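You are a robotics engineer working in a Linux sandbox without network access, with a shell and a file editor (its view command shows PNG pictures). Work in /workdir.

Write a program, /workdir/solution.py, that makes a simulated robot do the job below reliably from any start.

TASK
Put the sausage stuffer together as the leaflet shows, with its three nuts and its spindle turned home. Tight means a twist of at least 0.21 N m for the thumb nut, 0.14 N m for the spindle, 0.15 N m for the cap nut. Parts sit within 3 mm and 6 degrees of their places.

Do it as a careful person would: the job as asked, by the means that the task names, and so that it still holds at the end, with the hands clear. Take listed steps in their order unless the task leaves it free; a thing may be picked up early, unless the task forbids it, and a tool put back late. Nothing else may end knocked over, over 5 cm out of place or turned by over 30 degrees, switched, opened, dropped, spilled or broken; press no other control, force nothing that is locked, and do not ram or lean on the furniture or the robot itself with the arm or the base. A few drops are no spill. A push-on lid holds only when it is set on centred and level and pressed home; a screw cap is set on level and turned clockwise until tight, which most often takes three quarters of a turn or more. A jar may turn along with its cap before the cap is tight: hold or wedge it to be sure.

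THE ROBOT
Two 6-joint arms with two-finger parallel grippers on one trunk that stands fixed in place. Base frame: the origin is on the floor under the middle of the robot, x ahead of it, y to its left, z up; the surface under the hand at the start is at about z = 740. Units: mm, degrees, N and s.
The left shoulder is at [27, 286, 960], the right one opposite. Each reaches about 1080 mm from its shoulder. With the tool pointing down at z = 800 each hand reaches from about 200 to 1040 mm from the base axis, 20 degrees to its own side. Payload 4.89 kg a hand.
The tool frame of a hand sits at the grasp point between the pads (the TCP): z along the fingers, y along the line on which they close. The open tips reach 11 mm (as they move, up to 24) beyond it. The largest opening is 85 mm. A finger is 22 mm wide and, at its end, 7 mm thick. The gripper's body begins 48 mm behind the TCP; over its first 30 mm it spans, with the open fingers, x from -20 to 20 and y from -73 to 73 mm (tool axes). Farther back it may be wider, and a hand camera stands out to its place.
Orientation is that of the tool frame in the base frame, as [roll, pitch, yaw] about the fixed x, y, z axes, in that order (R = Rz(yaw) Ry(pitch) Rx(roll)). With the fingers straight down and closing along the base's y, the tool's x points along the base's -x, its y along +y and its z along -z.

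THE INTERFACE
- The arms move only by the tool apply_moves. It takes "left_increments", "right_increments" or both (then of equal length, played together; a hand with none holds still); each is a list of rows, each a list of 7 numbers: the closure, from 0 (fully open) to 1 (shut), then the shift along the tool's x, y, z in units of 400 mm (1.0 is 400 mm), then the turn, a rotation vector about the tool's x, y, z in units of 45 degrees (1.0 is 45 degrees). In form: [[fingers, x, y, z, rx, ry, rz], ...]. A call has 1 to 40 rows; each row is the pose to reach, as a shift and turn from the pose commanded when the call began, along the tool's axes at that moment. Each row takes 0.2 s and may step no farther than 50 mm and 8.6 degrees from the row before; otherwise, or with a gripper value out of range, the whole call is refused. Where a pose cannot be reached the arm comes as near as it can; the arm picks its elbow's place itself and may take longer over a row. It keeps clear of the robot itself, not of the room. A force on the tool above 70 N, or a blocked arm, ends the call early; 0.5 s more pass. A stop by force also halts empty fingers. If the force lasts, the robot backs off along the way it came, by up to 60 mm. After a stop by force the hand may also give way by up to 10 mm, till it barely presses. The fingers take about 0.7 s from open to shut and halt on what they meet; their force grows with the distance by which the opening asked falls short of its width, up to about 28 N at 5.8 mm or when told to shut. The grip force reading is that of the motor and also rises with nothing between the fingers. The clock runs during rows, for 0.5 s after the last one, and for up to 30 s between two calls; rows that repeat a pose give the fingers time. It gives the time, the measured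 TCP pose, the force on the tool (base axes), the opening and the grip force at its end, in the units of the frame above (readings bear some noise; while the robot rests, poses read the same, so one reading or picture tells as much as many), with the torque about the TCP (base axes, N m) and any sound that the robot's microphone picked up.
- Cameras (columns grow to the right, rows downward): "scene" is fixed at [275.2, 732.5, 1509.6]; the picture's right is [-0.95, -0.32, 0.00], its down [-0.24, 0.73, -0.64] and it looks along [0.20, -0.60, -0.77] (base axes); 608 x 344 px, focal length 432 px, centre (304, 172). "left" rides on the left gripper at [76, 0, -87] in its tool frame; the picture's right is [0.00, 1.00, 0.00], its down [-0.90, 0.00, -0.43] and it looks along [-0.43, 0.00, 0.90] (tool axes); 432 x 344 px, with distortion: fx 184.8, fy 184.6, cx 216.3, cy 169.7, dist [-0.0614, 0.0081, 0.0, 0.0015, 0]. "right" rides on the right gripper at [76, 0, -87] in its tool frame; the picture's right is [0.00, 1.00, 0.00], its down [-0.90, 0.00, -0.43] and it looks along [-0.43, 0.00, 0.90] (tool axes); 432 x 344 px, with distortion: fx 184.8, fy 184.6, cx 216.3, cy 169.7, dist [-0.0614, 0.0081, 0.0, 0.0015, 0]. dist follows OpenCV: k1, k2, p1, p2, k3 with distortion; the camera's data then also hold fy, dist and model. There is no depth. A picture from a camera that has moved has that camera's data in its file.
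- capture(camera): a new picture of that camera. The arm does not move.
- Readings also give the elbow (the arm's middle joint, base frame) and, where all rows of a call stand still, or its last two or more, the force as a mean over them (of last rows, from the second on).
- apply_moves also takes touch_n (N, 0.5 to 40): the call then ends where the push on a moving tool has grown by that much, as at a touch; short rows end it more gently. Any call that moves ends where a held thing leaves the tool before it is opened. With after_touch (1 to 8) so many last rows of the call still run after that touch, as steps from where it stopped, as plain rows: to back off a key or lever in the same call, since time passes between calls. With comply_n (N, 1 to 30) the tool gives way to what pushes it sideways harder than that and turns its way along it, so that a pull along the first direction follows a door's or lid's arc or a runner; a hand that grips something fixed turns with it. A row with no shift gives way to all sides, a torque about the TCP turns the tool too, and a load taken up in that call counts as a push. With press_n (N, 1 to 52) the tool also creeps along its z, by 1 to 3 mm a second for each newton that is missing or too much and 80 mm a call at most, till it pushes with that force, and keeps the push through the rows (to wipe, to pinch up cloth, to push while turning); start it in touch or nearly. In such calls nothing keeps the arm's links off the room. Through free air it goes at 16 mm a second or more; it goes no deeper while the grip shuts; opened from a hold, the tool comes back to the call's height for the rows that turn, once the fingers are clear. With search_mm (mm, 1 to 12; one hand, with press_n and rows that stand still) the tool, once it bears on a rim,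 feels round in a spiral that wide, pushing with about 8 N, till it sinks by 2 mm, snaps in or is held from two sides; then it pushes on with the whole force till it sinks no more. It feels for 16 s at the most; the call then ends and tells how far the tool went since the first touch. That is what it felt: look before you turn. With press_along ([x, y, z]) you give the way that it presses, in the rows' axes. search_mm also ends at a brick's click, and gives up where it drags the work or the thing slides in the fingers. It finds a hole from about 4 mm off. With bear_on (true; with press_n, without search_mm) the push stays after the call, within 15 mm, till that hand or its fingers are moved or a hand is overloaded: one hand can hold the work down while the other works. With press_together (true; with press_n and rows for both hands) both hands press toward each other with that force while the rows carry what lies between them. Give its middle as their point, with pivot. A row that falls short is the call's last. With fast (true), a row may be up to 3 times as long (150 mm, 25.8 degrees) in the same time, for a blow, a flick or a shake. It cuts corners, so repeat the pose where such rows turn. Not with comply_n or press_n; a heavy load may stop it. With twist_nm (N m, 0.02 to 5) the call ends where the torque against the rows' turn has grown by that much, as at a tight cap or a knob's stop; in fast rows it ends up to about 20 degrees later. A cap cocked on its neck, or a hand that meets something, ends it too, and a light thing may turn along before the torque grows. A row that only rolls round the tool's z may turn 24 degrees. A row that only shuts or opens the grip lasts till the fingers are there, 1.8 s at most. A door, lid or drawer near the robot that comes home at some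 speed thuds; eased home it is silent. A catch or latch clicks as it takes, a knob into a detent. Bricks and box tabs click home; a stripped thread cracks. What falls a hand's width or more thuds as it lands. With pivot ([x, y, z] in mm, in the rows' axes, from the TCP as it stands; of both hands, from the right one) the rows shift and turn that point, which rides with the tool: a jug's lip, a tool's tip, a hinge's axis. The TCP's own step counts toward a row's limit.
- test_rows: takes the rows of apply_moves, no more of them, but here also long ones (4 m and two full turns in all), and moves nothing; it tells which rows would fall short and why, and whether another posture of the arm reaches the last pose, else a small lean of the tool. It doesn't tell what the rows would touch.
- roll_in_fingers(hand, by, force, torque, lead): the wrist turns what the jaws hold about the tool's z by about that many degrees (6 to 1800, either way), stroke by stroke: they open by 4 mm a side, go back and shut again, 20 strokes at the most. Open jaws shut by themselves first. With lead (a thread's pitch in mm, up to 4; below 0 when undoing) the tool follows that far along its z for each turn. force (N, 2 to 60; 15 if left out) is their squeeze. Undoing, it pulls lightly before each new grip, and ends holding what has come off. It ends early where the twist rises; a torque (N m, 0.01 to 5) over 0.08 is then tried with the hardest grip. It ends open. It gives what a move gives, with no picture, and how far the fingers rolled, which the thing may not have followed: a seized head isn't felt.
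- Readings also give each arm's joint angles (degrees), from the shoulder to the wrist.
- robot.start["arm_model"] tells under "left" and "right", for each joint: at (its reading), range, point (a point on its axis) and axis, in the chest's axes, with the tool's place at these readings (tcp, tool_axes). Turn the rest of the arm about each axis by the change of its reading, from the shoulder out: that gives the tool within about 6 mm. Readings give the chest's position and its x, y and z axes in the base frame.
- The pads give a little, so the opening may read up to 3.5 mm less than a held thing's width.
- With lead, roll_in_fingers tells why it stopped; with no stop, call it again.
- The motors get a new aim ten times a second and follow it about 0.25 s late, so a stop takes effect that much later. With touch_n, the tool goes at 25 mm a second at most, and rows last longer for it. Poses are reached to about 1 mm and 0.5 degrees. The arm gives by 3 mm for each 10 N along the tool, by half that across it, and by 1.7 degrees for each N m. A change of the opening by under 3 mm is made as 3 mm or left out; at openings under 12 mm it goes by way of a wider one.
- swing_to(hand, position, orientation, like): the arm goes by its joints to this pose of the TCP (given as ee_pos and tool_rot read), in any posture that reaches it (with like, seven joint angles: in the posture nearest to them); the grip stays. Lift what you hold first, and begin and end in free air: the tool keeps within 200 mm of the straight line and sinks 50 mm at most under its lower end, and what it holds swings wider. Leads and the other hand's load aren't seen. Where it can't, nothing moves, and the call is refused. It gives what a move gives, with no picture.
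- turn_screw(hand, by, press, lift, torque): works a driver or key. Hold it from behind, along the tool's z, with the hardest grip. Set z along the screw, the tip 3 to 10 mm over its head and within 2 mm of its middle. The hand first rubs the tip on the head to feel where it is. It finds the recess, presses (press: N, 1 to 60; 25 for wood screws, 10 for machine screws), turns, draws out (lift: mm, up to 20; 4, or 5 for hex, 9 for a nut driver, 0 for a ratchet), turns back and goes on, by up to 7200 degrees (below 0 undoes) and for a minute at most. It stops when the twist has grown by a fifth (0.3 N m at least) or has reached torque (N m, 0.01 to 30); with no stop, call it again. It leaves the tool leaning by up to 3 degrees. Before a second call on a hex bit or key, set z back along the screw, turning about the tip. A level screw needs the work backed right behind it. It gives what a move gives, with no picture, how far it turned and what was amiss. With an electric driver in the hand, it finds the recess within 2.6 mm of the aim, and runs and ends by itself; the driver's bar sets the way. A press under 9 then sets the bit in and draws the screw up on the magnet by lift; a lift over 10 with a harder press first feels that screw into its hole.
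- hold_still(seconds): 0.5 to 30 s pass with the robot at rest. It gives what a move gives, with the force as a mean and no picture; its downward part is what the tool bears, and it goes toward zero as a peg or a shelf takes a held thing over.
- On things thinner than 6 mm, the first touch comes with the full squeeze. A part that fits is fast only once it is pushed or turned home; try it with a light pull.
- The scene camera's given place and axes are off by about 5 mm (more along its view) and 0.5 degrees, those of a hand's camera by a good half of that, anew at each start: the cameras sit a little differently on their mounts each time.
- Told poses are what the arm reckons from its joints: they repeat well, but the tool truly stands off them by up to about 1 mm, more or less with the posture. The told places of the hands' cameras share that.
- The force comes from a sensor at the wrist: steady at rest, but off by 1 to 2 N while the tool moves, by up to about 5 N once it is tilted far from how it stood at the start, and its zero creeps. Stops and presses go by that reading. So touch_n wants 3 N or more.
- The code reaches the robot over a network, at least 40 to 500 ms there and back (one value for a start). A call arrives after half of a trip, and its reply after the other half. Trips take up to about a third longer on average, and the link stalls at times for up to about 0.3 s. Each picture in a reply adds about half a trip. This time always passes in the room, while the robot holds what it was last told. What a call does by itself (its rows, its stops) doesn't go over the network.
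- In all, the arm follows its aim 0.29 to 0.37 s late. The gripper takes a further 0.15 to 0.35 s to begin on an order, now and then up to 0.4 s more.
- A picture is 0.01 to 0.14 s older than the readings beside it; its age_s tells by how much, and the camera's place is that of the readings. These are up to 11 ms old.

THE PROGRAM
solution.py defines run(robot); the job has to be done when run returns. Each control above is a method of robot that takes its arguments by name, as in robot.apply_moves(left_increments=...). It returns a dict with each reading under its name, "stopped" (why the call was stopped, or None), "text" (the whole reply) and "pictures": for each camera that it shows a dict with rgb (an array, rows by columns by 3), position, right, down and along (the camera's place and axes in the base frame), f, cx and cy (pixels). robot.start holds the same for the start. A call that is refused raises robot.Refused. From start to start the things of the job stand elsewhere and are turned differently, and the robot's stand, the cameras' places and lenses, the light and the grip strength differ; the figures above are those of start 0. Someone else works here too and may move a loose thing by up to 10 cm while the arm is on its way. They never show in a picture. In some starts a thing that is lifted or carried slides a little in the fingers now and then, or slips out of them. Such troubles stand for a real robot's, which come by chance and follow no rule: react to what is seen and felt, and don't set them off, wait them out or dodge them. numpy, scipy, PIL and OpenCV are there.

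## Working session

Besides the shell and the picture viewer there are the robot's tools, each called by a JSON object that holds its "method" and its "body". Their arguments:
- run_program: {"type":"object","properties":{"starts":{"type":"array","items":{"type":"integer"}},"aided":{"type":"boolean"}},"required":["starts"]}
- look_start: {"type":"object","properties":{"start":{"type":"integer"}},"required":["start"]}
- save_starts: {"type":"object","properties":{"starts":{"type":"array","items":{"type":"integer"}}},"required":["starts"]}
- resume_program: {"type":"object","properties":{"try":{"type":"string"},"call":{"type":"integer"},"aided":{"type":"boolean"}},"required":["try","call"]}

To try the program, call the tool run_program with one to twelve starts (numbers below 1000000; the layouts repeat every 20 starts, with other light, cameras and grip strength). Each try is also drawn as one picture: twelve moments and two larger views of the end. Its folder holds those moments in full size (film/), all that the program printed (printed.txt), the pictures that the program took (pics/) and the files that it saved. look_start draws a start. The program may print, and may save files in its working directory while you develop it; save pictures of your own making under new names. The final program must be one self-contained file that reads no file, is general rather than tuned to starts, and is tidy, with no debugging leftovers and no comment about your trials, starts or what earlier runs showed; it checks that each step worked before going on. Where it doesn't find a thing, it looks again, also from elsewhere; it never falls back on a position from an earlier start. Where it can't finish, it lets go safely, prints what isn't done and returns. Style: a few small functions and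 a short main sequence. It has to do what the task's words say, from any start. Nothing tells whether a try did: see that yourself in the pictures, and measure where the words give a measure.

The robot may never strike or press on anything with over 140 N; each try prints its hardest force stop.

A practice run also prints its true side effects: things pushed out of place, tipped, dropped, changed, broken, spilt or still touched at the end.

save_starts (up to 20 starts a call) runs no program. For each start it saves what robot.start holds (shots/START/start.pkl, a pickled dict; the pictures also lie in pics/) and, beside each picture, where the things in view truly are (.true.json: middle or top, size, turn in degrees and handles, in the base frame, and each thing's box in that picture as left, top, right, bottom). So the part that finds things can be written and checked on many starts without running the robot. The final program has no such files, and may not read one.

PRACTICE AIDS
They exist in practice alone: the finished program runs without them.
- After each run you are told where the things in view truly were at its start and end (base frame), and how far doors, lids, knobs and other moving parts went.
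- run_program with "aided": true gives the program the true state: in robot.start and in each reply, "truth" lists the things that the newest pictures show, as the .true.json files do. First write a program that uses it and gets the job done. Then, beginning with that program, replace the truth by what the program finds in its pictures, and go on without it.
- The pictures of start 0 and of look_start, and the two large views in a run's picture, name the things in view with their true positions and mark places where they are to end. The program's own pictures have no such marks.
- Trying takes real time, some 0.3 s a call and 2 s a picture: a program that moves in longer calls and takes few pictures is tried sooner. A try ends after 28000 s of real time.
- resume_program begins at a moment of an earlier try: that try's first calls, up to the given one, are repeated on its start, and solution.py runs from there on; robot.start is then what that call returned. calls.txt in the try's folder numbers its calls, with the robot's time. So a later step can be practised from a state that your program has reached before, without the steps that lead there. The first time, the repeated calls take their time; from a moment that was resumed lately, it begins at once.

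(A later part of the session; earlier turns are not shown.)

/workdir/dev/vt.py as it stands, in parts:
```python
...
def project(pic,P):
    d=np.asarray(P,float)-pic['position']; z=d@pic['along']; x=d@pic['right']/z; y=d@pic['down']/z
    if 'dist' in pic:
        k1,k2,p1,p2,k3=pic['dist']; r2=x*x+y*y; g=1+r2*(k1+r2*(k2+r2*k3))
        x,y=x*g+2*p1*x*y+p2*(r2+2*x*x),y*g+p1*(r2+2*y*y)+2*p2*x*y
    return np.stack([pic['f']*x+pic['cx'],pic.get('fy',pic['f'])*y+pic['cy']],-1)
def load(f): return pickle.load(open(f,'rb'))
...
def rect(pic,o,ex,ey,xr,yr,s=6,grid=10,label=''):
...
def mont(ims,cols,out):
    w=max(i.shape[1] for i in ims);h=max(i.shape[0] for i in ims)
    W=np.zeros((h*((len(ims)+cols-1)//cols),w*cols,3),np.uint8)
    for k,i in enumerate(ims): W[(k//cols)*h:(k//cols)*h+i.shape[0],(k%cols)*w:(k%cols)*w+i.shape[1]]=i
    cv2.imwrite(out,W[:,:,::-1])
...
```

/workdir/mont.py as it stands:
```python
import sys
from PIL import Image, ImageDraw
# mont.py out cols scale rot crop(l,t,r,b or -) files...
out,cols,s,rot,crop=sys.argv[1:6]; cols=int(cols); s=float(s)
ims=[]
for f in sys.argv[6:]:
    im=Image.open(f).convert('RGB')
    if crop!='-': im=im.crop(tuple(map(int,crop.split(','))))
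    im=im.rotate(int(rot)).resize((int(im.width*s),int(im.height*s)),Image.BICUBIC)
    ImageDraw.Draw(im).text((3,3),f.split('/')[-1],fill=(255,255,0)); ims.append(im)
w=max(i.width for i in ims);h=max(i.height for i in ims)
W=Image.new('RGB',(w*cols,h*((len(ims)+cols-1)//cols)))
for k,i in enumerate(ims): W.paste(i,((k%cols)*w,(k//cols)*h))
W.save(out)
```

View /workdir/tmp/a.png

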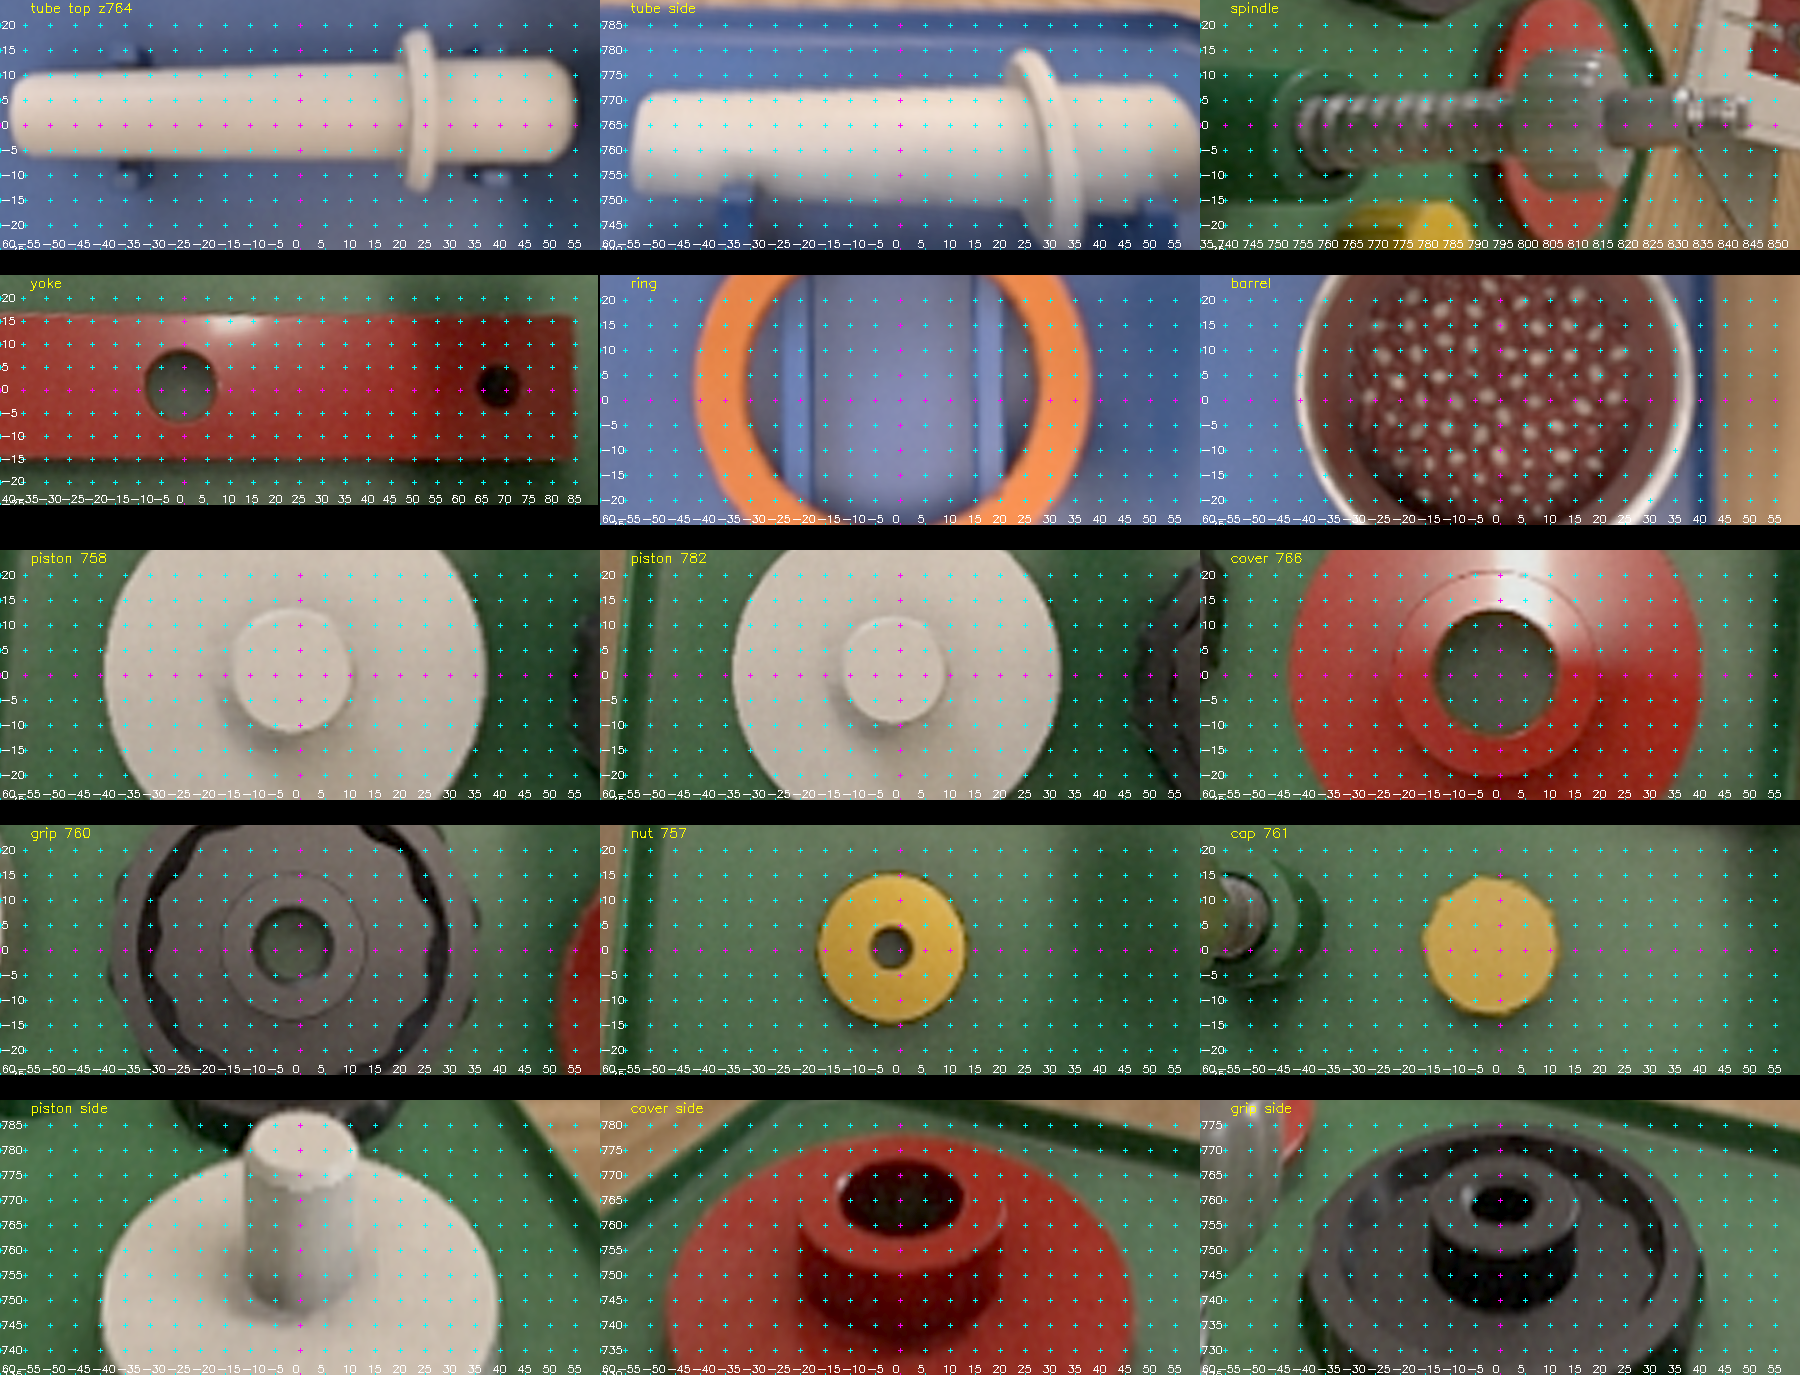

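```bash
cd /workdir; cat > dev/base0.py <<'E'
import numpy as np, cv2, pickle, json
from scipy.spatial.transform import Rotation as Rot
Z=np.array([0,0,1.])
def unit(v):
    v=np.asarray(v,float); return v/np.linalg.norm(v)
def dirv(a): a=np.radians(a); return np.array([np.cos(a),np.sin(a),0])
def azim(v): return np.degrees(np.arctan2(v[1],v[0]))
def rot(v): return Rot.from_rotvec(np.asarray(v,float),degrees=True).as_matrix()
def rotvec(R): return Rot.from_matrix(R).as_rotvec(degrees=True)
def down(yaw):
    x=dirv(yaw); return np.column_stack([x,np.cross(-Z,x),-Z])
def lean_of(R):
    a=np.cross(-Z,R[:,2]); n=np.linalg.norm(a)
    return a/max(n,1e-9)*np.degrees(np.arctan2(n,-R[2,2]))
CAM_P=np.array([76,0,-87.]); CAM_A=unit([-0.43,0,0.903]); CAM_R=np.array([0,1.,0]); CAM_D=np.cross(CAM_A,CAM_R)
def cam_pose(pos,along,right):
    along=unit(along); right=unit(np.asarray(right,float)-along*np.dot(right,along)); d=np.cross(along,right)
    R=np.column_stack([right,d,along])@np.column_stack([CAM_R,CAM_D,CAM_A]).T
    return np.asarray(pos,float)-R@CAM_P,R
class Arm:
    def __init__(s,robot,side):
        s.robot=robot; s.side=side; s.sign=1 if side=='left' else -1; s.read(robot.start)
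        if s.w<82 and s.r[side+'_finger_force']>8: s.grip=1.0
        else: s.grip=float(np.clip(1-s.w/85,0,1))
    def read(s,r):
        s.r=r; s.p=np.array(r[s.side+'_ee_pos'],float)
        s.R=Rot.from_euler('xyz',r[s.side+'_tool_rot'],degrees=True).as_matrix()
        s.f=np.array(r[s.side+'_contact_force']); s.w=r[s.side+'_width']; s.t=np.array(r[s.side+'_wrist_torque'])
        return r
    def heading(s,p):
        d=np.asarray(p)[:2]-[60,420*s.sign]; return azim(d)+s.sign*np.degrees(np.arcsin(133/np.linalg.norm(d)))
    def yaw(s,p,R):
        h=s.heading(p); return h+(azim(rot(-lean_of(R))@R[:,0])-h)%360
    def rows(s,p,R,step=40,turn=8):
        y0,y1=s.yaw(s.p,s.R),s.yaw(p,R); l0,l1=lean_of(s.R),lean_of(R); d=np.asarray(p,float)-s.p
        n=int(max(1,np.ceil(np.linalg.norm(d)/step),np.ceil((abs(y1-y0)+np.linalg.norm(l1-l0))/turn)))
        out=[]
        for t in np.arange(1,n+1)/n:
            out.append((s.p+d*t,rot(l0+(l1-l0)*t)@down(y0+(y1-y0)*t)))
        return out
    def play(s,poses,**kw):
        rows=[[s.grip,*(s.R.T@(p-s.p)/400),*(rotvec(s.R.T@R)/45)] for p,R in poses]
        return s.read(s.robot.apply_moves(**{s.side+'_increments':[[float(x) for x in w] for w in rows]},**kw))
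    def go(s,p,R=None,step=40,turn=8,hold=0,**kw):
        R=s.R if R is None else R
        while True:
            P=s.rows(p,R,step,turn); n=len(P)
            r=s.play(P[:20] if n>21 else P+P[-1:]*hold,**kw)
            if n<=21 or r['stopped']: return r
    def by(s,d,**kw): return s.go(s.p+d,**kw)
    def fingers(s,width):
        s.grip=float(np.clip(1-width/85,0,1))
        return s.play([(s.p,s.R)]*2)
    def snap(s,name=None,cam=None):
        cam=cam or s.side
        r=s.read(s.robot.capture(camera=cam)); pic=r['pictures'][cam]
        if name:
            cv2.imwrite(name+'.png',pic['rgb'][:,:,::-1])
            pickle.dump(dict(pic=pic,p=s.p,R=s.R,w=s.w,side=cam,truth=r.get('truth')),open(name+'.pkl','wb'))
        return pic
def truth(r,name):
    return [x for x in r['truth'] if x['name']==name]
def look(A,target,az,el,dist,name,lift=0):
    along=dirv(az)*np.cos(np.radians(el))-Z*np.sin(np.radians(el))
    pos=np.asarray(target,float)-along*dist
    along=dirv(az)*np.cos(np.radians(el-lift))-Z*np.sin(np.radians(el-lift))
    p,R=cam_pose(pos,along,dirv(az+90))
    r=A.go(p,R,hold=3); A.snap(name); print(name,r['stopped'],np.round(A.p-p,1),np.round(rotvec(R.T@A.R),2),np.round(p))
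E
cat dev/base0.py > solution.py; cat >> solution.py <<'E'
def run(robot):
    L=Arm(robot,'left'); Rr=Arm(robot,'right')
    s=truth(robot.start,'stuffer stand')[0]; c=np.array(s['centre']); y=s['yaw']
    o=dirv(y-90); ax=c-o*15
    L.go([450,550,1080],down(180)); Rr.go([450,-450,1080],down(180))
    for A in (L,Rr):
        n=A.side[0]
        A.go([*(ax[:2]-[40,0]),1060],down(180))
        p=np.array([*ax[:2],975.])
        r=A.go(p); print(np.round(A.p-p,2))
        for k in range(4):
            r=A.play([(A.p,A.R)]); print(r['time_s'],np.round(A.p-p,2))
        for k,yaw in enumerate((60,120,180,240,300)):
            p=np.array([*ax[:2],975.])-dirv(yaw)*20
            A.go(p,down(yaw),hold=3); A.snap(n+'_v%d'%k); print(np.round(A.p-p,2),np.round(rotvec(down(yaw).T@A.R),2),A.r[A.side+'_joint angles'])
        A.go([*(ax+o*130)[:2],980],down(y-90))
        A.go([*(ax+o*130)[:2],850],down(y-90),hold=3); A.snap(n+'_o0')
        A.go([*(ax+o*80)[:2],850],down(y-90),hold=3); A.snap(n+'_o1')
        A.go([*(ax+o*120)[:2],850],down(y-90))
        look(A,[*(ax+o*70)[:2],775],y+90,25,160,n+'_o2',0)
        A.go([*(ax+o*110)[:2],860],down(y-90))
        A.go([*(ax+o*90)[:2],860],down(y),hold=3); A.snap(n+'_o3')
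        A.go([*(ax+o*90)[:2],860],down(y-90))
        A.go([*(ax+o*90)[:2],860],down(y+180),hold=3); A.snap(n+'_o4')
        A.go([*(ax+o*130)[:2],860],down(y-90))
        look(A,[*ax[:2],860],y+90,25,240,n+'_o5',5)
        A.go([*(ax+o*130)[:2],1000],down(y-90))
        for w in (60,40,20,0):
            r=A.fingers(w); A.snap(n+'_w%d'%w); print(w,A.w,r[A.side+'_finger_force'],r['time_s'])
        A.fingers(85)
        A.go([450,500*A.sign,1080],down(180))
E
```

```text
(no output)
```

{"method": "run_program", "body": {"starts": [19], "aided": true}}

```text
start 19: the program crashed; ended at 17 s after 10 calls; force stops 0; side effects: none; picture: runs/006_start19/film.png
truly, at the start (base frame, mm): stuffer stand middle [622.0, 142.0, 833.0], turned -72.0 degrees; sealing ring middle [495.0, 499.0, 754.0], turned -90.0 degrees; filled barrel middle [672.0, 496.0, 786.0], turned -125.0 degrees; piston middle [482.0, -79.0, 763.0], turned -95.0 degrees; barrel cover middle [671.0, -97.0, 755.0], turned -95.0 degrees; yoke middle [607.0, -252.0, 752.0], turned -5.0 degrees; hand grip middle [575.0, -83.0, 752.0], turned -95.0 degrees; stuffing tube middle [635.0, 376.0, 764.0], turned -90.0 degrees; locking clip middle [496.0, 374.0, 773.0], turned -90.0 degrees; thumb nut middle [464.0, -173.0, 750.0], turned -95.0 degrees; thumb nut middle [451.0, -231.0, 750.0], turned -143.0 degrees; spindle middle [570.0, -162.0, 793.0], turned -95.0 degrees; cap nut middle [619.0, -167.0, 752.0], turned -6.0 degrees; salt shaker middle [850.0, -620.0, 898.0], turned -90.0 degrees; spindle tray middle [570.0, -157.0, 753.0], turned -95.0 degrees; sausage stuffer leaflet middle [873.0, 178.0, 873.0], turned -90.0 degrees
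truly, at the end (base frame, mm): stuffer stand middle [622.0, 142.0, 833.0], turned -72.0 degrees; sealing ring middle [495.0, 499.0, 754.0], turned -90.0 degrees; filled barrel middle [672.0, 496.0, 786.0], turned -125.0 degrees; piston middle [482.0, -79.0, 763.0], turned -95.0 degrees; barrel cover middle [671.0, -97.0, 755.0], turned -95.0 degrees; yoke middle [607.0, -252.0, 752.0], turned -5.0 degrees; hand grip middle [575.0, -83.0, 752.0], turned -95.0 degrees; stuffing tube middle [635.0, 376.0, 764.0], turned -90.0 degrees; locking clip middle [496.0, 374.0, 773.0], turned -90.0 degrees; thumb nut middle [464.0, -173.0, 750.0], turned -95.0 degrees; thumb nut middle [451.0, -231.0, 750.0], turned -143.0 degrees; spindle middle [570.0, -162.0, 793.0], turned -95.0 degrees; cap nut middle [619.0, -167.0, 752.0], turned -6.0 degrees; sausage stuffer leaflet middle [873.0, 178.0, 873.0], turned -90.0 degrees; spindle tray middle [570.0, -157.0, 753.0], turned -95.0 degrees; barrel tray middle [581.0, 440.0, 752.0], turned -90.0 degrees
[ 0.43  0.76 -0.2 ]
9.6 [0.33 0.76 0.1 ]
10.4 [0.33 0.76 0.1 ]
11.3 [0.33 0.76 0.1 ]
12.2 [0.33 0.76 0.1 ]
Traceback (most recent call last):
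  File "solution.py", line 83, in run
    A.go(p,down(yaw),hold=3); A.snap(n+'_v%d'%k); print(np.round(A.p-p,2),np.round(rotvec(down(yaw).T@A.R),2),A.r[A.side+'_joint angles'])
                              ~~~~~~^^^^^^^^^^^^
  File "solution.py", line 56, in snap
    r=s.read(s.robot.capture(camera=cam)); pic=r['pictures'][cam]
  File "solution.py", line 26, in read
    s.r=r; s.p=np.array(r[s.side+'_ee_pos'],float)
                        ~^^^^^^^^^^^^^^^^^^
KeyError: 'left_ee_pos'
```

```bash
cd /workdir; python3 - <<'E'
s=open('dev/base0.py').read()
s=s.replace("r=s.read(s.robot.capture(camera=cam)); pic","r=s.robot.capture(camera=cam); pic")
s=s.replace("""            r=s.play(P[:20] if n>21 else P+P[-1:]*hold,**kw)
""","""            Q=P[:20] if n>21 else P+P[-1:]*hold
            r=s.play(Q,**kw)
            if not r['stopped'] and (n>21 or not hold) and not kw and np.linalg.norm(s.p-Q[-1][0])<5: s.p,s.R=Q[-1]
""")
old=open('solution.py').read(); run=old[old.index('def run(robot)'):]
open('dev/base0.py','w').write(s); open('solution.py','w').write(s+run)
E
```

```text
(no output)
```

{"method": "run_program", "body": {"starts": [19], "aided": true}}

```text
start 19: the program ran to its end; ended at 141 s after 90 calls; force stops 0; side effects: none; picture: runs/007_start19/film.png
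truly, at the start (base frame, mm): stuffer stand middle [622.0, 142.0, 833.0], turned -72.0 degrees; sealing ring middle [495.0, 499.0, 754.0], turned -90.0 degrees; filled barrel middle [672.0, 496.0, 786.0], turned -125.0 degrees; piston middle [482.0, -79.0, 763.0], turned -95.0 degrees; barrel cover middle [671.0, -97.0, 755.0], turned -95.0 degrees; yoke middle [607.0, -252.0, 752.0], turned -5.0 degrees; hand grip middle [575.0, -83.0, 752.0], turned -95.0 degrees; stuffing tube middle [635.0, 376.0, 764.0], turned -90.0 degrees; locking clip middle [496.0, 374.0, 773.0], turned -90.0 degrees; thumb nut middle [464.0, -173.0, 750.0], turned -95.0 degrees; thumb nut middle [451.0, -231.0, 750.0], turned -143.0 degrees; spindle middle [570.0, -162.0, 793.0], turned -95.0 degrees; cap nut middle [619.0, -167.0, 752.0], turned -6.0 degrees; salt shaker middle [850.0, -620.0, 898.0], turned -90.0 degrees; spindle tray middle [570.0, -157.0, 753.0], turned -95.0 degrees; sausage stuffer leaflet middle [873.0, 178.0, 873.0], turned -90.0 degrees
truly, at the end (base frame, mm): stuffer stand middle [622.0, 142.0, 833.0], turned -72.0 degrees; sealing ring middle [495.0, 499.0, 754.0], turned -90.0 degrees; filled barrel middle [672.0, 496.0, 786.0], turned -125.0 degrees; piston middle [482.0, -79.0, 763.0], turned -95.0 degrees; barrel cover middle [671.0, -97.0, 755.0], turned -95.0 degrees; yoke middle [607.0, -252.0, 752.0], turned -5.0 degrees; hand grip middle [575.0, -83.0, 752.0], turned -95.0 degrees; stuffing tube middle [635.0, 376.0, 764.0], turned -90.0 degrees; locking clip middle [496.0, 374.0, 773.0], turned -90.0 degrees; thumb nut middle [464.0, -173.0, 750.0], turned -95.0 degrees; thumb nut middle [451.0, -231.0, 750.0], turned -143.0 degrees; spindle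 middle [570.0, -162.0, 793.0], turned -95.0 degrees; cap nut middle [619.0, -167.0, 752.0], turned -6.0 degrees; barrel tray middle [581.0, 440.0, 752.0], turned -90.0 degrees
[0. 0. 0.]
9.6 [-0.07 -0.24  0.2 ]
10.5 [-0.07 -0.24  0.2 ]
11.4 [-0.07 -0.14  0.2 ]
12.3 [-0.07 -0.14  0.2 ]
[ 0.23 -0.21 -0.1 ] [0.1 0.  0. ] [15.0, 21.5, 0.0, 89.2, 110.6, 90.0, -105.0]
[-0.37 -0.41  0.1 ] [0.1 0.  0. ] [14.6, 23.8, 0.0, 85.8, 109.5, 90.0, -45.4]
[ 0.23  0.56 -0.4 ] [ 0.1 -0.  -0.1] [12.7, 24.0, 0.0, 85.7, 109.7, 89.9, 12.8]
[-0.17 -0.26  0.5 ] [ 0.1 -0.1  0.3] [11.5, 21.8, 0.0, 88.7, 110.7, 90.1, 71.2]
[-0.07  0.24 -0.4 ] [ 0.2 -0.1 -0.1] [11.9, 19.5, 0.0, 92.0, 111.6, 90.2, 132.0]
l_o2 None [ 0.5  0.2 -0. ] [-0.31 -0.06  0.23] [540. 115. 824.]
l_o5 None [ 0.1  0.8 -0.1] [-0.11 -0.26 -0.21] [539. 115. 953.]
60 60.4 0.0 61.3
40 40.3 0.1 62.9
20 20.5 0.0 64.5
0 0.0 27.9 66.1
[0. 0. 0.]
79.0 [ 0.13 -0.74  0.2 ]
79.9 [ 0.13 -0.74  0.2 ]
80.8 [ 0.13 -0.74  0.2 ]
81.7 [ 0.13 -0.74  0.2 ]
[0.53 0.69 0.  ] [-0.  -0.2 -0.1] [34.4, 43.2, 0.0, 54.5, 97.5, 90.1, 154.3]
[-0.87  0.29 -0.5 ] [-0.1  0.1  0.1] [33.6, 45.2, 0.0, 51.1, 96.4, 89.9, 93.6]
[-0.47 -0.14  0.6 ] [ 0.1 -0.2  0.3] [34.2, 48.7, 0.0, 44.6, 93.5, 90.1, 34.5]
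[ 0.83 -0.46  0.2 ] [-0.1 -0.2 -0.2] [35.5, 49.7, 0.0, 42.9, 92.8, 89.8, -24.7]
[-0.17  0.14  0.1 ] [0.  0.  0.2] [36.4, 47.1, 0.0, 47.5, 94.7, 90.0, -83.4]
r_o2 None [ 0.2 -0.2 -0.1] [ 0.04 -0.16 -0.08] [540. 115. 824.]
r_o5 None [ 0.3 -0.   0.1] [-0.02  0.14  0.29] [539. 115. 953.]
60 60.4 0.1 130.4
40 39.9 0.1 132.0
20 20.1 0.0 133.6
0 0.0 28.7 135.2
```

```bash
cd /workdir; cat > dev/ef.py <<'E'
import numpy as np, cv2, pickle
from scipy.spatial.transform import Rotation as Rot
from scipy.ndimage import map_coordinates, gaussian_filter
from vt import project, load, dirv, Z, mont
def unit(v): v=np.asarray(v,float); return v/np.linalg.norm(v)
def rot(v): return Rot.from_rotvec(np.asarray(v,float),degrees=True).as_matrix()
def corrected(pic,m):
    A=np.column_stack([pic['right'],pic['down'],pic['along']]); B=A@rot(m[3:6])
    return dict(pic,position=pic['position']+A@m[:3],right=B[:,0],down=B[:,1],along=B[:,2])
def basis(a):
    u=unit(np.cross(a,[0.3,0.5,0.1] if abs(a[2])>0.7 else Z)); return u,np.cross(a,u)
def circle(c,r,a=Z,n=32,arc=(0,360),u=None):
    if u is None: u,v=basis(a)
    else: v=np.cross(a,u)
    t=np.radians(arc[0]+(np.arange(n)+.5)/n*(arc[1]-arc[0]))[:,None]
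    return np.hstack([c+r*(u*np.cos(t)+v*np.sin(t)),v*np.cos(t)-u*np.sin(t)])
def seg(a,b,n=8):
    a=np.asarray(a,float);b=np.asarray(b,float); t=((np.arange(n)+.5)/n)[:,None]
    return np.hstack([a+(b-a)*t,np.tile(unit(b-a),(n,1))])
def sides(a,b,ra,rb,eye,n=8):
    ax=unit(b-a); w=eye-a; w=w-ax*(w@ax); d=np.linalg.norm(w); w=w/d; s=np.cross(ax,w)
    k=min(ra/d,1); out=[]
    for g in (1,-1):
        e=w*k+g*s*np.sqrt(1-k*k); out.append(seg(a+e*ra,b+e*rb,n))
    return np.vstack(out)
def prep(pic):
    if 'sm' not in pic: pic['sm']=cv2.GaussianBlur(np.sqrt(pic['rgb'].astype(np.float32)/255),(0,0),0.6)
    return pic['sm']
OFF=-0.5
def find_edges(pic,E,reach):
    uv=project(pic,E[:,:3]); t=project(pic,E[:,:3]+E[:,3:]*0.5)-uv; t/=np.linalg.norm(t,axis=1)[:,None]+1e-9
    n=np.stack([-t[:,1],t[:,0]],1); s=np.arange(-reach-1,reach+1.01,0.25)
    prof=0
    for k in (-1,0,1):
        q=(uv[:,None]+n[:,None]*s[None,:,None]+k*t[:,None]+OFF).astype(np.float32)
        prof=prof+cv2.remap(prep(pic),q[...,0],q[...,1],cv2.INTER_LINEAR,borderMode=cv2.BORDER_REPLICATE)/3
    g=np.linalg.norm(prof[:,4:]-prof[:,:-4],axis=2); s=s[2:-2]
    peak=np.zeros_like(g,bool); peak[:,1:-1]=(g[:,1:-1]>=g[:,:-2])&(g[:,1:-1]>g[:,2:])
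    sc=g*peak*np.exp(-0.5*(s/reach)**2); i=np.clip(sc.argmax(1),1,len(s)-2); r=np.arange(len(i))
    a,b,c=g[r,i-1],g[r,i],g[r,i+1]; d=s[i]+0.25*np.clip(0.5*(a-c)/(a-2*b+c-1e-9),-1,1)
    h,w=pic['rgb'].shape[:2]
    ok=(sc[r,i]>0)&(uv[:,0]>3)&(uv[:,0]<w-3)&(uv[:,1]>3)&(uv[:,1]<h-3)
    return uv+n*d[:,None],n,np.clip((b-0.015)/0.04,0,1)*ok
def fit(model,x0,sig,pics,reaches=(5,3,2,1.5,1.5),mask=None):
    """model(x,k)-> (corrected pic, edges)"""
    x=np.array(x0,float); x0=x.copy(); sig=np.array(sig,float)
    for reach in reaches:
        obs=[]
        for k in range(len(pics)):
            pic,E,vis=model(x,k); q,n,w=find_edges(pic,E,reach); obs.append((q,n,w*vis))
        def res(x):
            out=[]
            for k,(q,n,w) in enumerate(obs):
                pic,E,_=model(x,k); out.append(((project(pic,E[:,:3])-q)*n).sum(1))
            return np.concatenate(out)
        W=np.concatenate([o[2] for o in obs]); r=res(x)
        J=np.column_stack([(res(x+np.eye(len(x))[i]*0.01)-r)/0.01 for i in range(len(x))])
        dx=np.zeros(len(x))
        for it in range(8):
            e=r+J@dx; w=W/(1+(e/(0.25*reach))**2)**2
            H=J.T@(J*w[:,None])+np.diag(1/sig**2)
            dx=-np.linalg.solve(H,J.T@(w*r)+(x-x0)/sig**2)
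        x=x+dx
    e=r+J@dx
    return x,np.sqrt(np.diag(np.linalg.inv(H)))*0.3,np.sqrt((w*e*e).sum()/w.sum()),obs
def draw(pic,E,vis,box,s=3):
    l,t,r,b=box; im=cv2.resize(pic['rgb'][t:b,l:r],None,fx=s,fy=s,interpolation=cv2.INTER_CUBIC)
    im=np.clip(255*(im/255.)**0.7,0,255).astype(np.uint8)
    for (u,v),k in zip(project(pic,E[:,:3]),vis):
        if k and abs(u)<1e4 and abs(v)<1e4: cv2.circle(im,(int(((u-l)*s-.5)*16),int(((v-t)*s-.5)*16)),14,(0,255,255),-1,cv2.LINE_AA,4)
    return im[::-1,::-1].copy()
E
cat > tmp/m2.py <<'E'
import sys; sys.path.insert(0,'dev')
from ef import *
d='runs/007_start19/'
names=[a+'_'+b for a in 'lr' for b in 'v0 v1 v2 v3 v4 o0 o1 o2 o3 o4 o5'.split()]
D=[load(d+n+'.pkl') for n in names]; pics=[x['pic'] for x in D]
for p in pics: prep(p)
ax=np.array([622,142,0])+dirv(18)*15
G=dict(X=ax[0],Y=ax[1],yaw=-72,zp=749,px=89.5,py0=-92,py1=62,zf=789,rd=11,zr=798,ro=46,ri=41.5,zo=769,oo=16,oi=11.5,oy=-68,gx0=18.5,gx1=31,gxs=26,gy0=-67,gy1=-84,gs0=-73,gs1=-79,zg=780,rx=66,rr=6.5,zt=926,rt=4,zs=897)
keys=list(G)
def hidden_by_cyl(P,eye,c,r,z0,z1):
    t=np.linspace(0.01,1,60)[None,:,None]; Q=P[:,None]+(eye-P)[:,None]*t
    return ((np.linalg.norm(Q[...,:2]-c,axis=2)<r)&(Q[...,2]>z0)&(Q[...,2]<z1)).any(1)
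def model(x,k):
    g=dict(zip(keys,x[12:])); pic=corrected(pics[k],x[:6] if k<11 else x[6:12])
    R=rot(Z*g['yaw']); o=np.array([g['X'],g['Y'],0]); eye=R.T@(pic['position']-o); A=np.array
    Y=A([0,1.,0]); E=[];V=[]
    def add(e,v=True): E.append(e); V.append(np.ones(len(e),bool)&v)
    px,zp=g['px'],g['zp']
    for s in (1,-1): add(seg([s*px,g['py0']+4,zp],[s*px,g['py1']-4,zp],20),s*eye[0]<px)
    add(seg([-px+4,g['py0'],zp],[px-4,g['py0'],zp],20),eye[1]>g['py0']); add(seg([-px+4,g['py1'],zp],[px-4,g['py1'],zp],20),eye[1]<g['py1'])
    n0=sum(map(len,E))
    add(sides(A([0,-50,g['zo']]),A([0,g['oy']+2,g['zo']]),g['oo'],g['oo'],eye,5))
    add(circle(A([0,g['oy'],g['zo']]),g['oi'],Y,24),eye[1]<-130)
    add(circle(A([0,g['oy'],g['zo']]),g['oo']-.5,Y,10,(-60,60),Z),eye[1]>-75)
    for s in (1,-1):
        pts=[(g['gx0'],g['gy0']),(g['gx1'],g['gy0']),(g['gx1'],g['gy1']),(g['gx0'],g['gy1']),(g['gx0'],g['gs1']),(g['gxs'],g['gs1']),(g['gxs'],g['gs0']),(g['gx0'],g['gs0'])]
        for a,b in zip(pts,pts[1:]+pts[:1]): add(seg([s*a[0],a[1],g['zg']],[s*b[0],b[1],g['zg']],3),eye[2]<960)
        add(sides(A([s*g['rx'],0,800]),A([s*g['rx'],0,890]),g['rr'],g['rr'],eye,10))
    n1=sum(map(len,E))
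    add(circle(Z*g['zf'],g['rd'],n=24),eye[2]>880); add(circle(Z*g['zr'],g['ri'],n=40)); add(circle(Z*g['zr'],g['ro'],n=40))
    for s in (1,-1):
        add(circle(A([s*g['rx'],0,g['zt']]),g['rt'],n=10),eye[2]>1000); add(sides(A([s*g['rx'],0,905]),A([s*g['rx'],0,924]),g['rt'],g['rt'],eye,5))
    E=np.vstack(E);V=np.concatenate(V)
    V[:n1]&=~hidden_by_cyl(E[:n1,:3],eye,0,47,740,799)
    E=np.hstack([E[:,:3]@R.T+o,E[:,3:]@R.T]); uv=project(pic,E[:,:3])
    V&=(uv[:,1]<195)|((abs(uv[:,0]-216)<55)&(uv[:,1]<280))
    V&=((E[:,:3]-pic['position'])@pic['along']>30)
    return pic,E,V
if __name__=='__main__':
    x0=np.array([0]*12+list(G.values()),float); sig=np.array(([3]*3+[.5]*3)*2+[2,2,1]+[.01]*(len(keys)-3))
    x,s,rms,obs=fit(model,x0,sig,pics,(5,4,3,2)); print(rms,np.round(x[:15],2))
    sig[15:]=3
    x,s,rms,obs=fit(model,x,sig,pics,(3,2,1.5,1.5,1.2)); print(rms,np.round(x[:12],2),np.round(s[:12],2))
    print({k:(round(float(a),1),round(float(b),2)) for k,a,b in zip(keys,x[12:],s[12:])})
    np.save('tmp/x19.npy',x)
    mont([draw(*model(x,k),(116,20,316,220),3) for k in (0,2,5,6,7,9)],3,'tmp/a.png')
E
python3 tmp/m2.py
```

```text
0.32783351262034016 [-2.3700e+00 -1.4000e-01  2.9300e+00 -2.4000e-01  1.2000e-01  2.1000e-01
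  8.2000e-01 -1.2600e+00  8.5900e+00  2.6000e-01  1.1000e-01  2.4000e-01
  6.3799e+02  1.4795e+02 -7.1760e+01]
0.17894962753561053 [-2.17  0.77  0.52 -0.27  0.07  0.06 -0.74 -1.15  7.43  0.15  0.49  0.16] [0.08 0.08 0.07 0.02 0.02 0.02 0.07 0.07 0.07 0.01 0.02 0.01]
{'X': (638.1, 0.02), 'Y': (148.2, 0.02), 'yaw': (-71.9, 0.02), 'zp': (750.4, 0.09), 'px': (89.6, 0.04), 'py0': (-94.7, 0.04), 'py1': (59.6, 0.06), 'zf': (791.3, 0.08), 'rd': (11.5, 0.03), 'zr': (802.0, 0.07), 'ro': (45.9, 0.03), 'ri': (40.5, 0.03), 'zo': (771.5, 0.09), 'oo': (17.2, 0.04), 'oi': (11.9, 0.05), 'oy': (-68.3, 0.05), 'gx0': (19.9, 0.04), 'gx1': (32.1, 0.07), 'gxs': (26.1, 0.06), 'gy0': (-65.9, 0.07), 'gy1': (-87.0, 0.09), 'gs0': (-73.6, 0.09), 'gs1': (-79.3, 0.08), 'zg': (780.6, 0.08), 'rx': (66.1, 0.04), 'rr': (6.6, 0.02), 'zt': (925.4, 0.14), 'rt': (3.4, 0.02), 'zs': (897.0, 0.9)}
```

View /workdir/tmp/a.png

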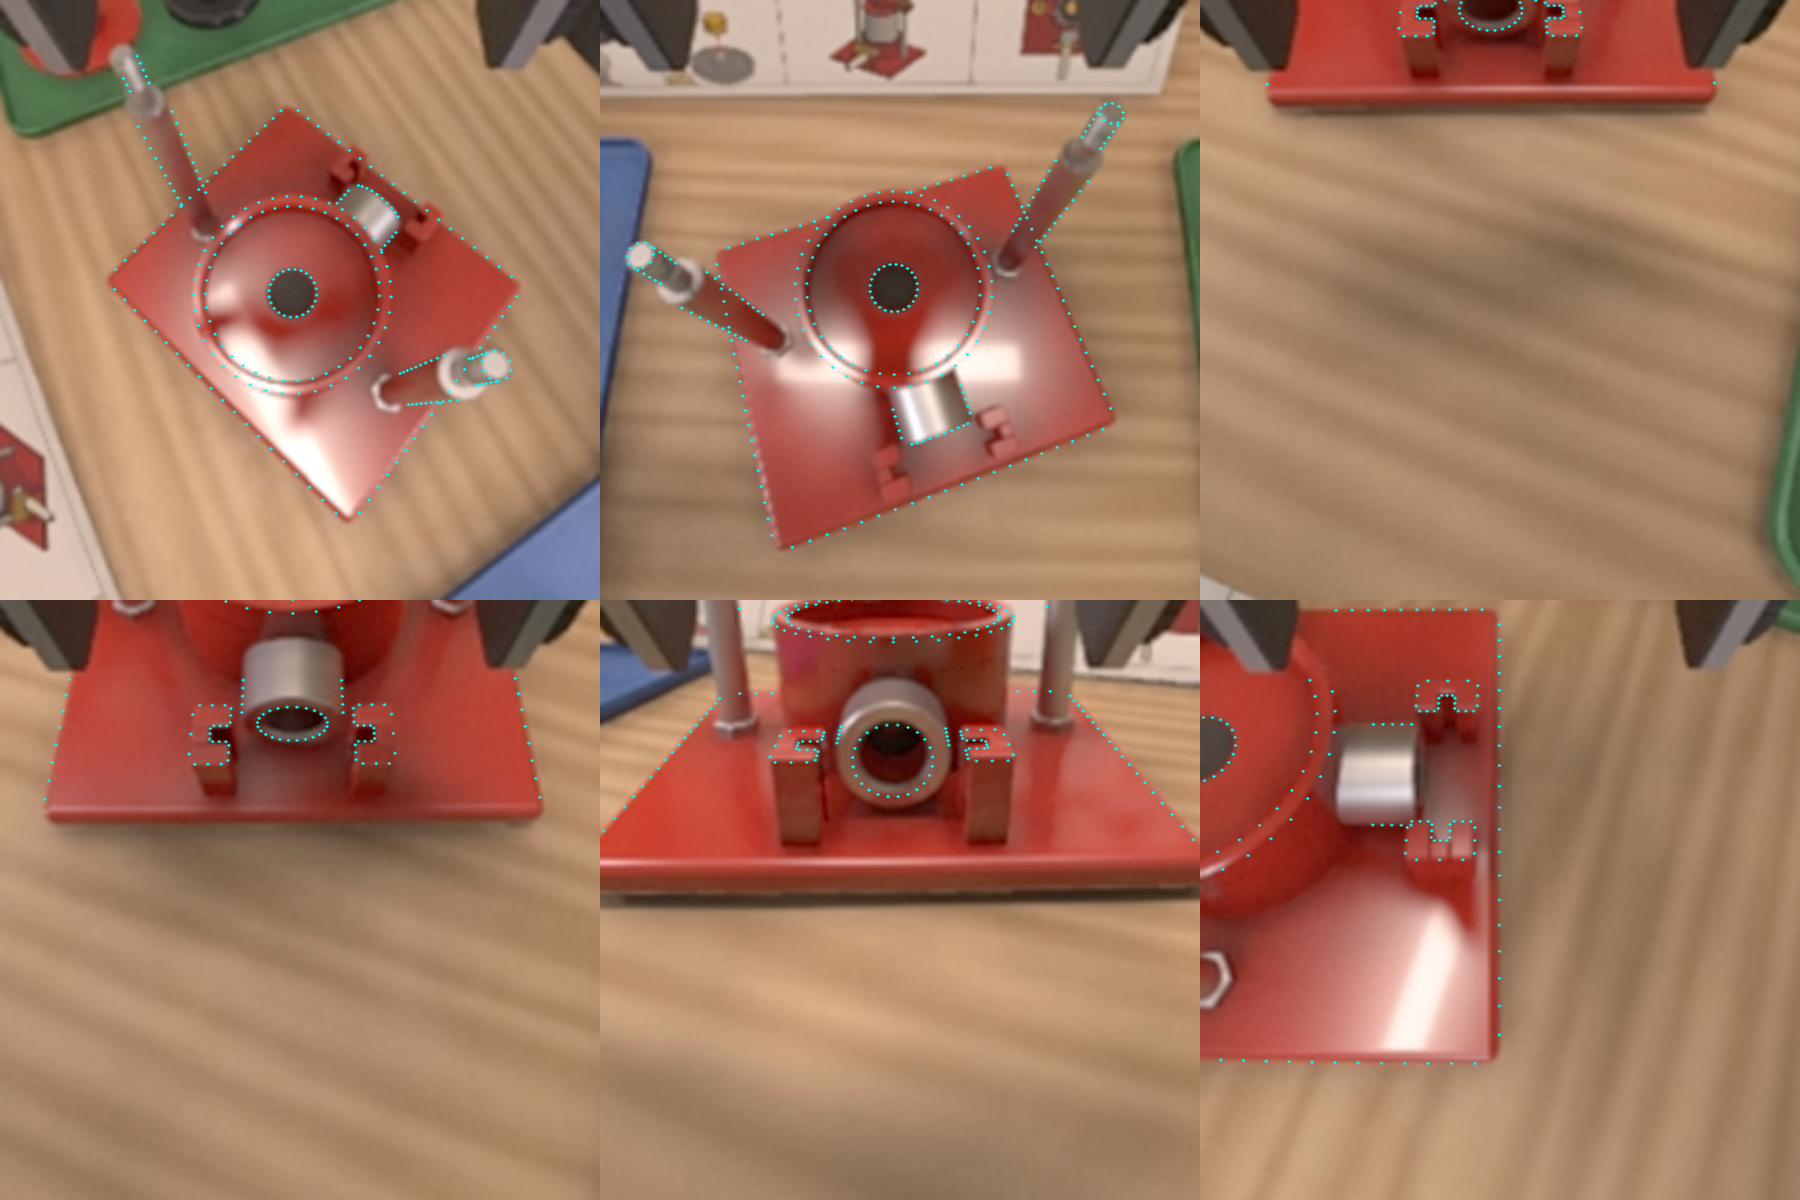

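```bash
cd /workdir; cat > tmp/m3.py <<'E'
import sys; sys.path.insert(0,'dev')
from ef import *
from vt import rect
d='runs/005_start19/'; X=np.load('tmp/x19.npy'); A=np.array
def P(n):
    p=load(d+n+'.pkl')['pic']; prep(p); return corrected(p,X[:6] if n.split('_')[0] in('tube','clip','ring','barrel','stand') else X[6:12])
ims=[]
def rev(name,c,circs,pn=None):
    pics=[P(n) for n in (pn or (name+'_top',name+'_side'))]
    def model(x,k):
        E=np.vstack([circle(A([x[0],x[1],x[3+2*i]]),x[2+2*i],n=36) for i in range(len(circs))]); return pics[k],E,np.ones(len(E),bool)
    x,s,rms,_=fit(model,[*c,*np.ravel(circs)],[3]*(2+2*len(circs)),pics,(4,3,2,1.5,1.2)); print(name,np.round(x,1),round(rms,2))
    ims.append(draw(*model(x,1),(141,70,291,210),3))
rev('piston',(482,-79),[(36.5,756),(11,782)])
rev('cover',(671,-97),[(43,756),(20,766),(12.5,766)])
rev('grip',(575,-83),[(14,760),(7.5,760),(37,754)])
rev('nut',(464,-172),[(15,757),(4.2,757)])
rev('cap',(619,-167),[(13.5,761)])
rev('ring',(495,499),[(40,757),(30,757)])
rev('barrel',(672,496),[(40,829),(37,829)])
pics=[P('yoke_top'),P('yoke_side'),P('spindle_top')]
def model(x,k):
    c=A([x[0],x[1],x[3]]);u=dirv(x[2]);v=dirv(x[2]+90)
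    E=np.vstack([circle(c,x[4],n=16),circle(c+u*x[5],x[6],n=12),circle(c-u*x[5],x[6],n=12)]+[seg(c+s*v*x[7]-u*80,c+s*v*x[7]+u*80,20) for s in (1,-1)]);return pics[k],E,np.ones(len(E),bool)
x,s,rms,_=fit(model,[607,-252,-5,760,7.5,66,4.7,15],[2]*8,pics,(4,3,2,1.5));print('yoke',np.round(x,1),rms)
ims.append(draw(*model(x,1),(141,70,291,210),3))
mont(ims,4,'tmp/a.png')
ims=[]
X_=dirv(0);Y_=dirv(90)
ims.append(rect(P('tube_top'),[635,376,764],X_,Y_,(-60,60),(-20,20),8,5,'tube top z764'))
ims.append(rect(P('tube_side'),[635,376,0],X_,Z,(-60,60),(742,784),8,5,'tube side'))
ims.append(rect(P('spindle_side'),[572,-158,0],Z,dirv(120),(735,855),(-20,20),8,5,'spindle'))
ims.append(rect(P('clip_side'),[496,374,0],Z,dirv(10),(735,855),(-20,20),8,5,'clip'))
mont(ims,2,'tmp/b.png')
E
python3 tmp/m3.py; d=runs/007_start19; python3 mont.py tmp/c.png 4 1.1 0 - $d/l_w60.png $d/l_w40.png $d/l_w20.png $d/l_w0.png
```

```text
piston [481.3 -77.9  36.5 757.7   9.5 781.5] 0.14
cover [670.4 -96.3  42.7 752.9  19.4 764.5  11.7 765. ] 0.15
grip [574.  -81.7  13.5 758.3   7.8 759.8  35.8 754.2] 0.15
nut [ 462.8 -170.9   13.9  756.3    4.1  756.3] 0.13
cap [ 617.8 -165.4   12.7  760.4] 0.16
ring [495.1 500.   39.7 756.6  29.5 755.9] 0.13
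barrel [672.4 497.2  39.6 829.6  37.7 828.8] 0.15
yoke [ 606.8 -250.5   -5.2  759.2    7.4   66.     4.4   15. ] 0.2048843402440103
```

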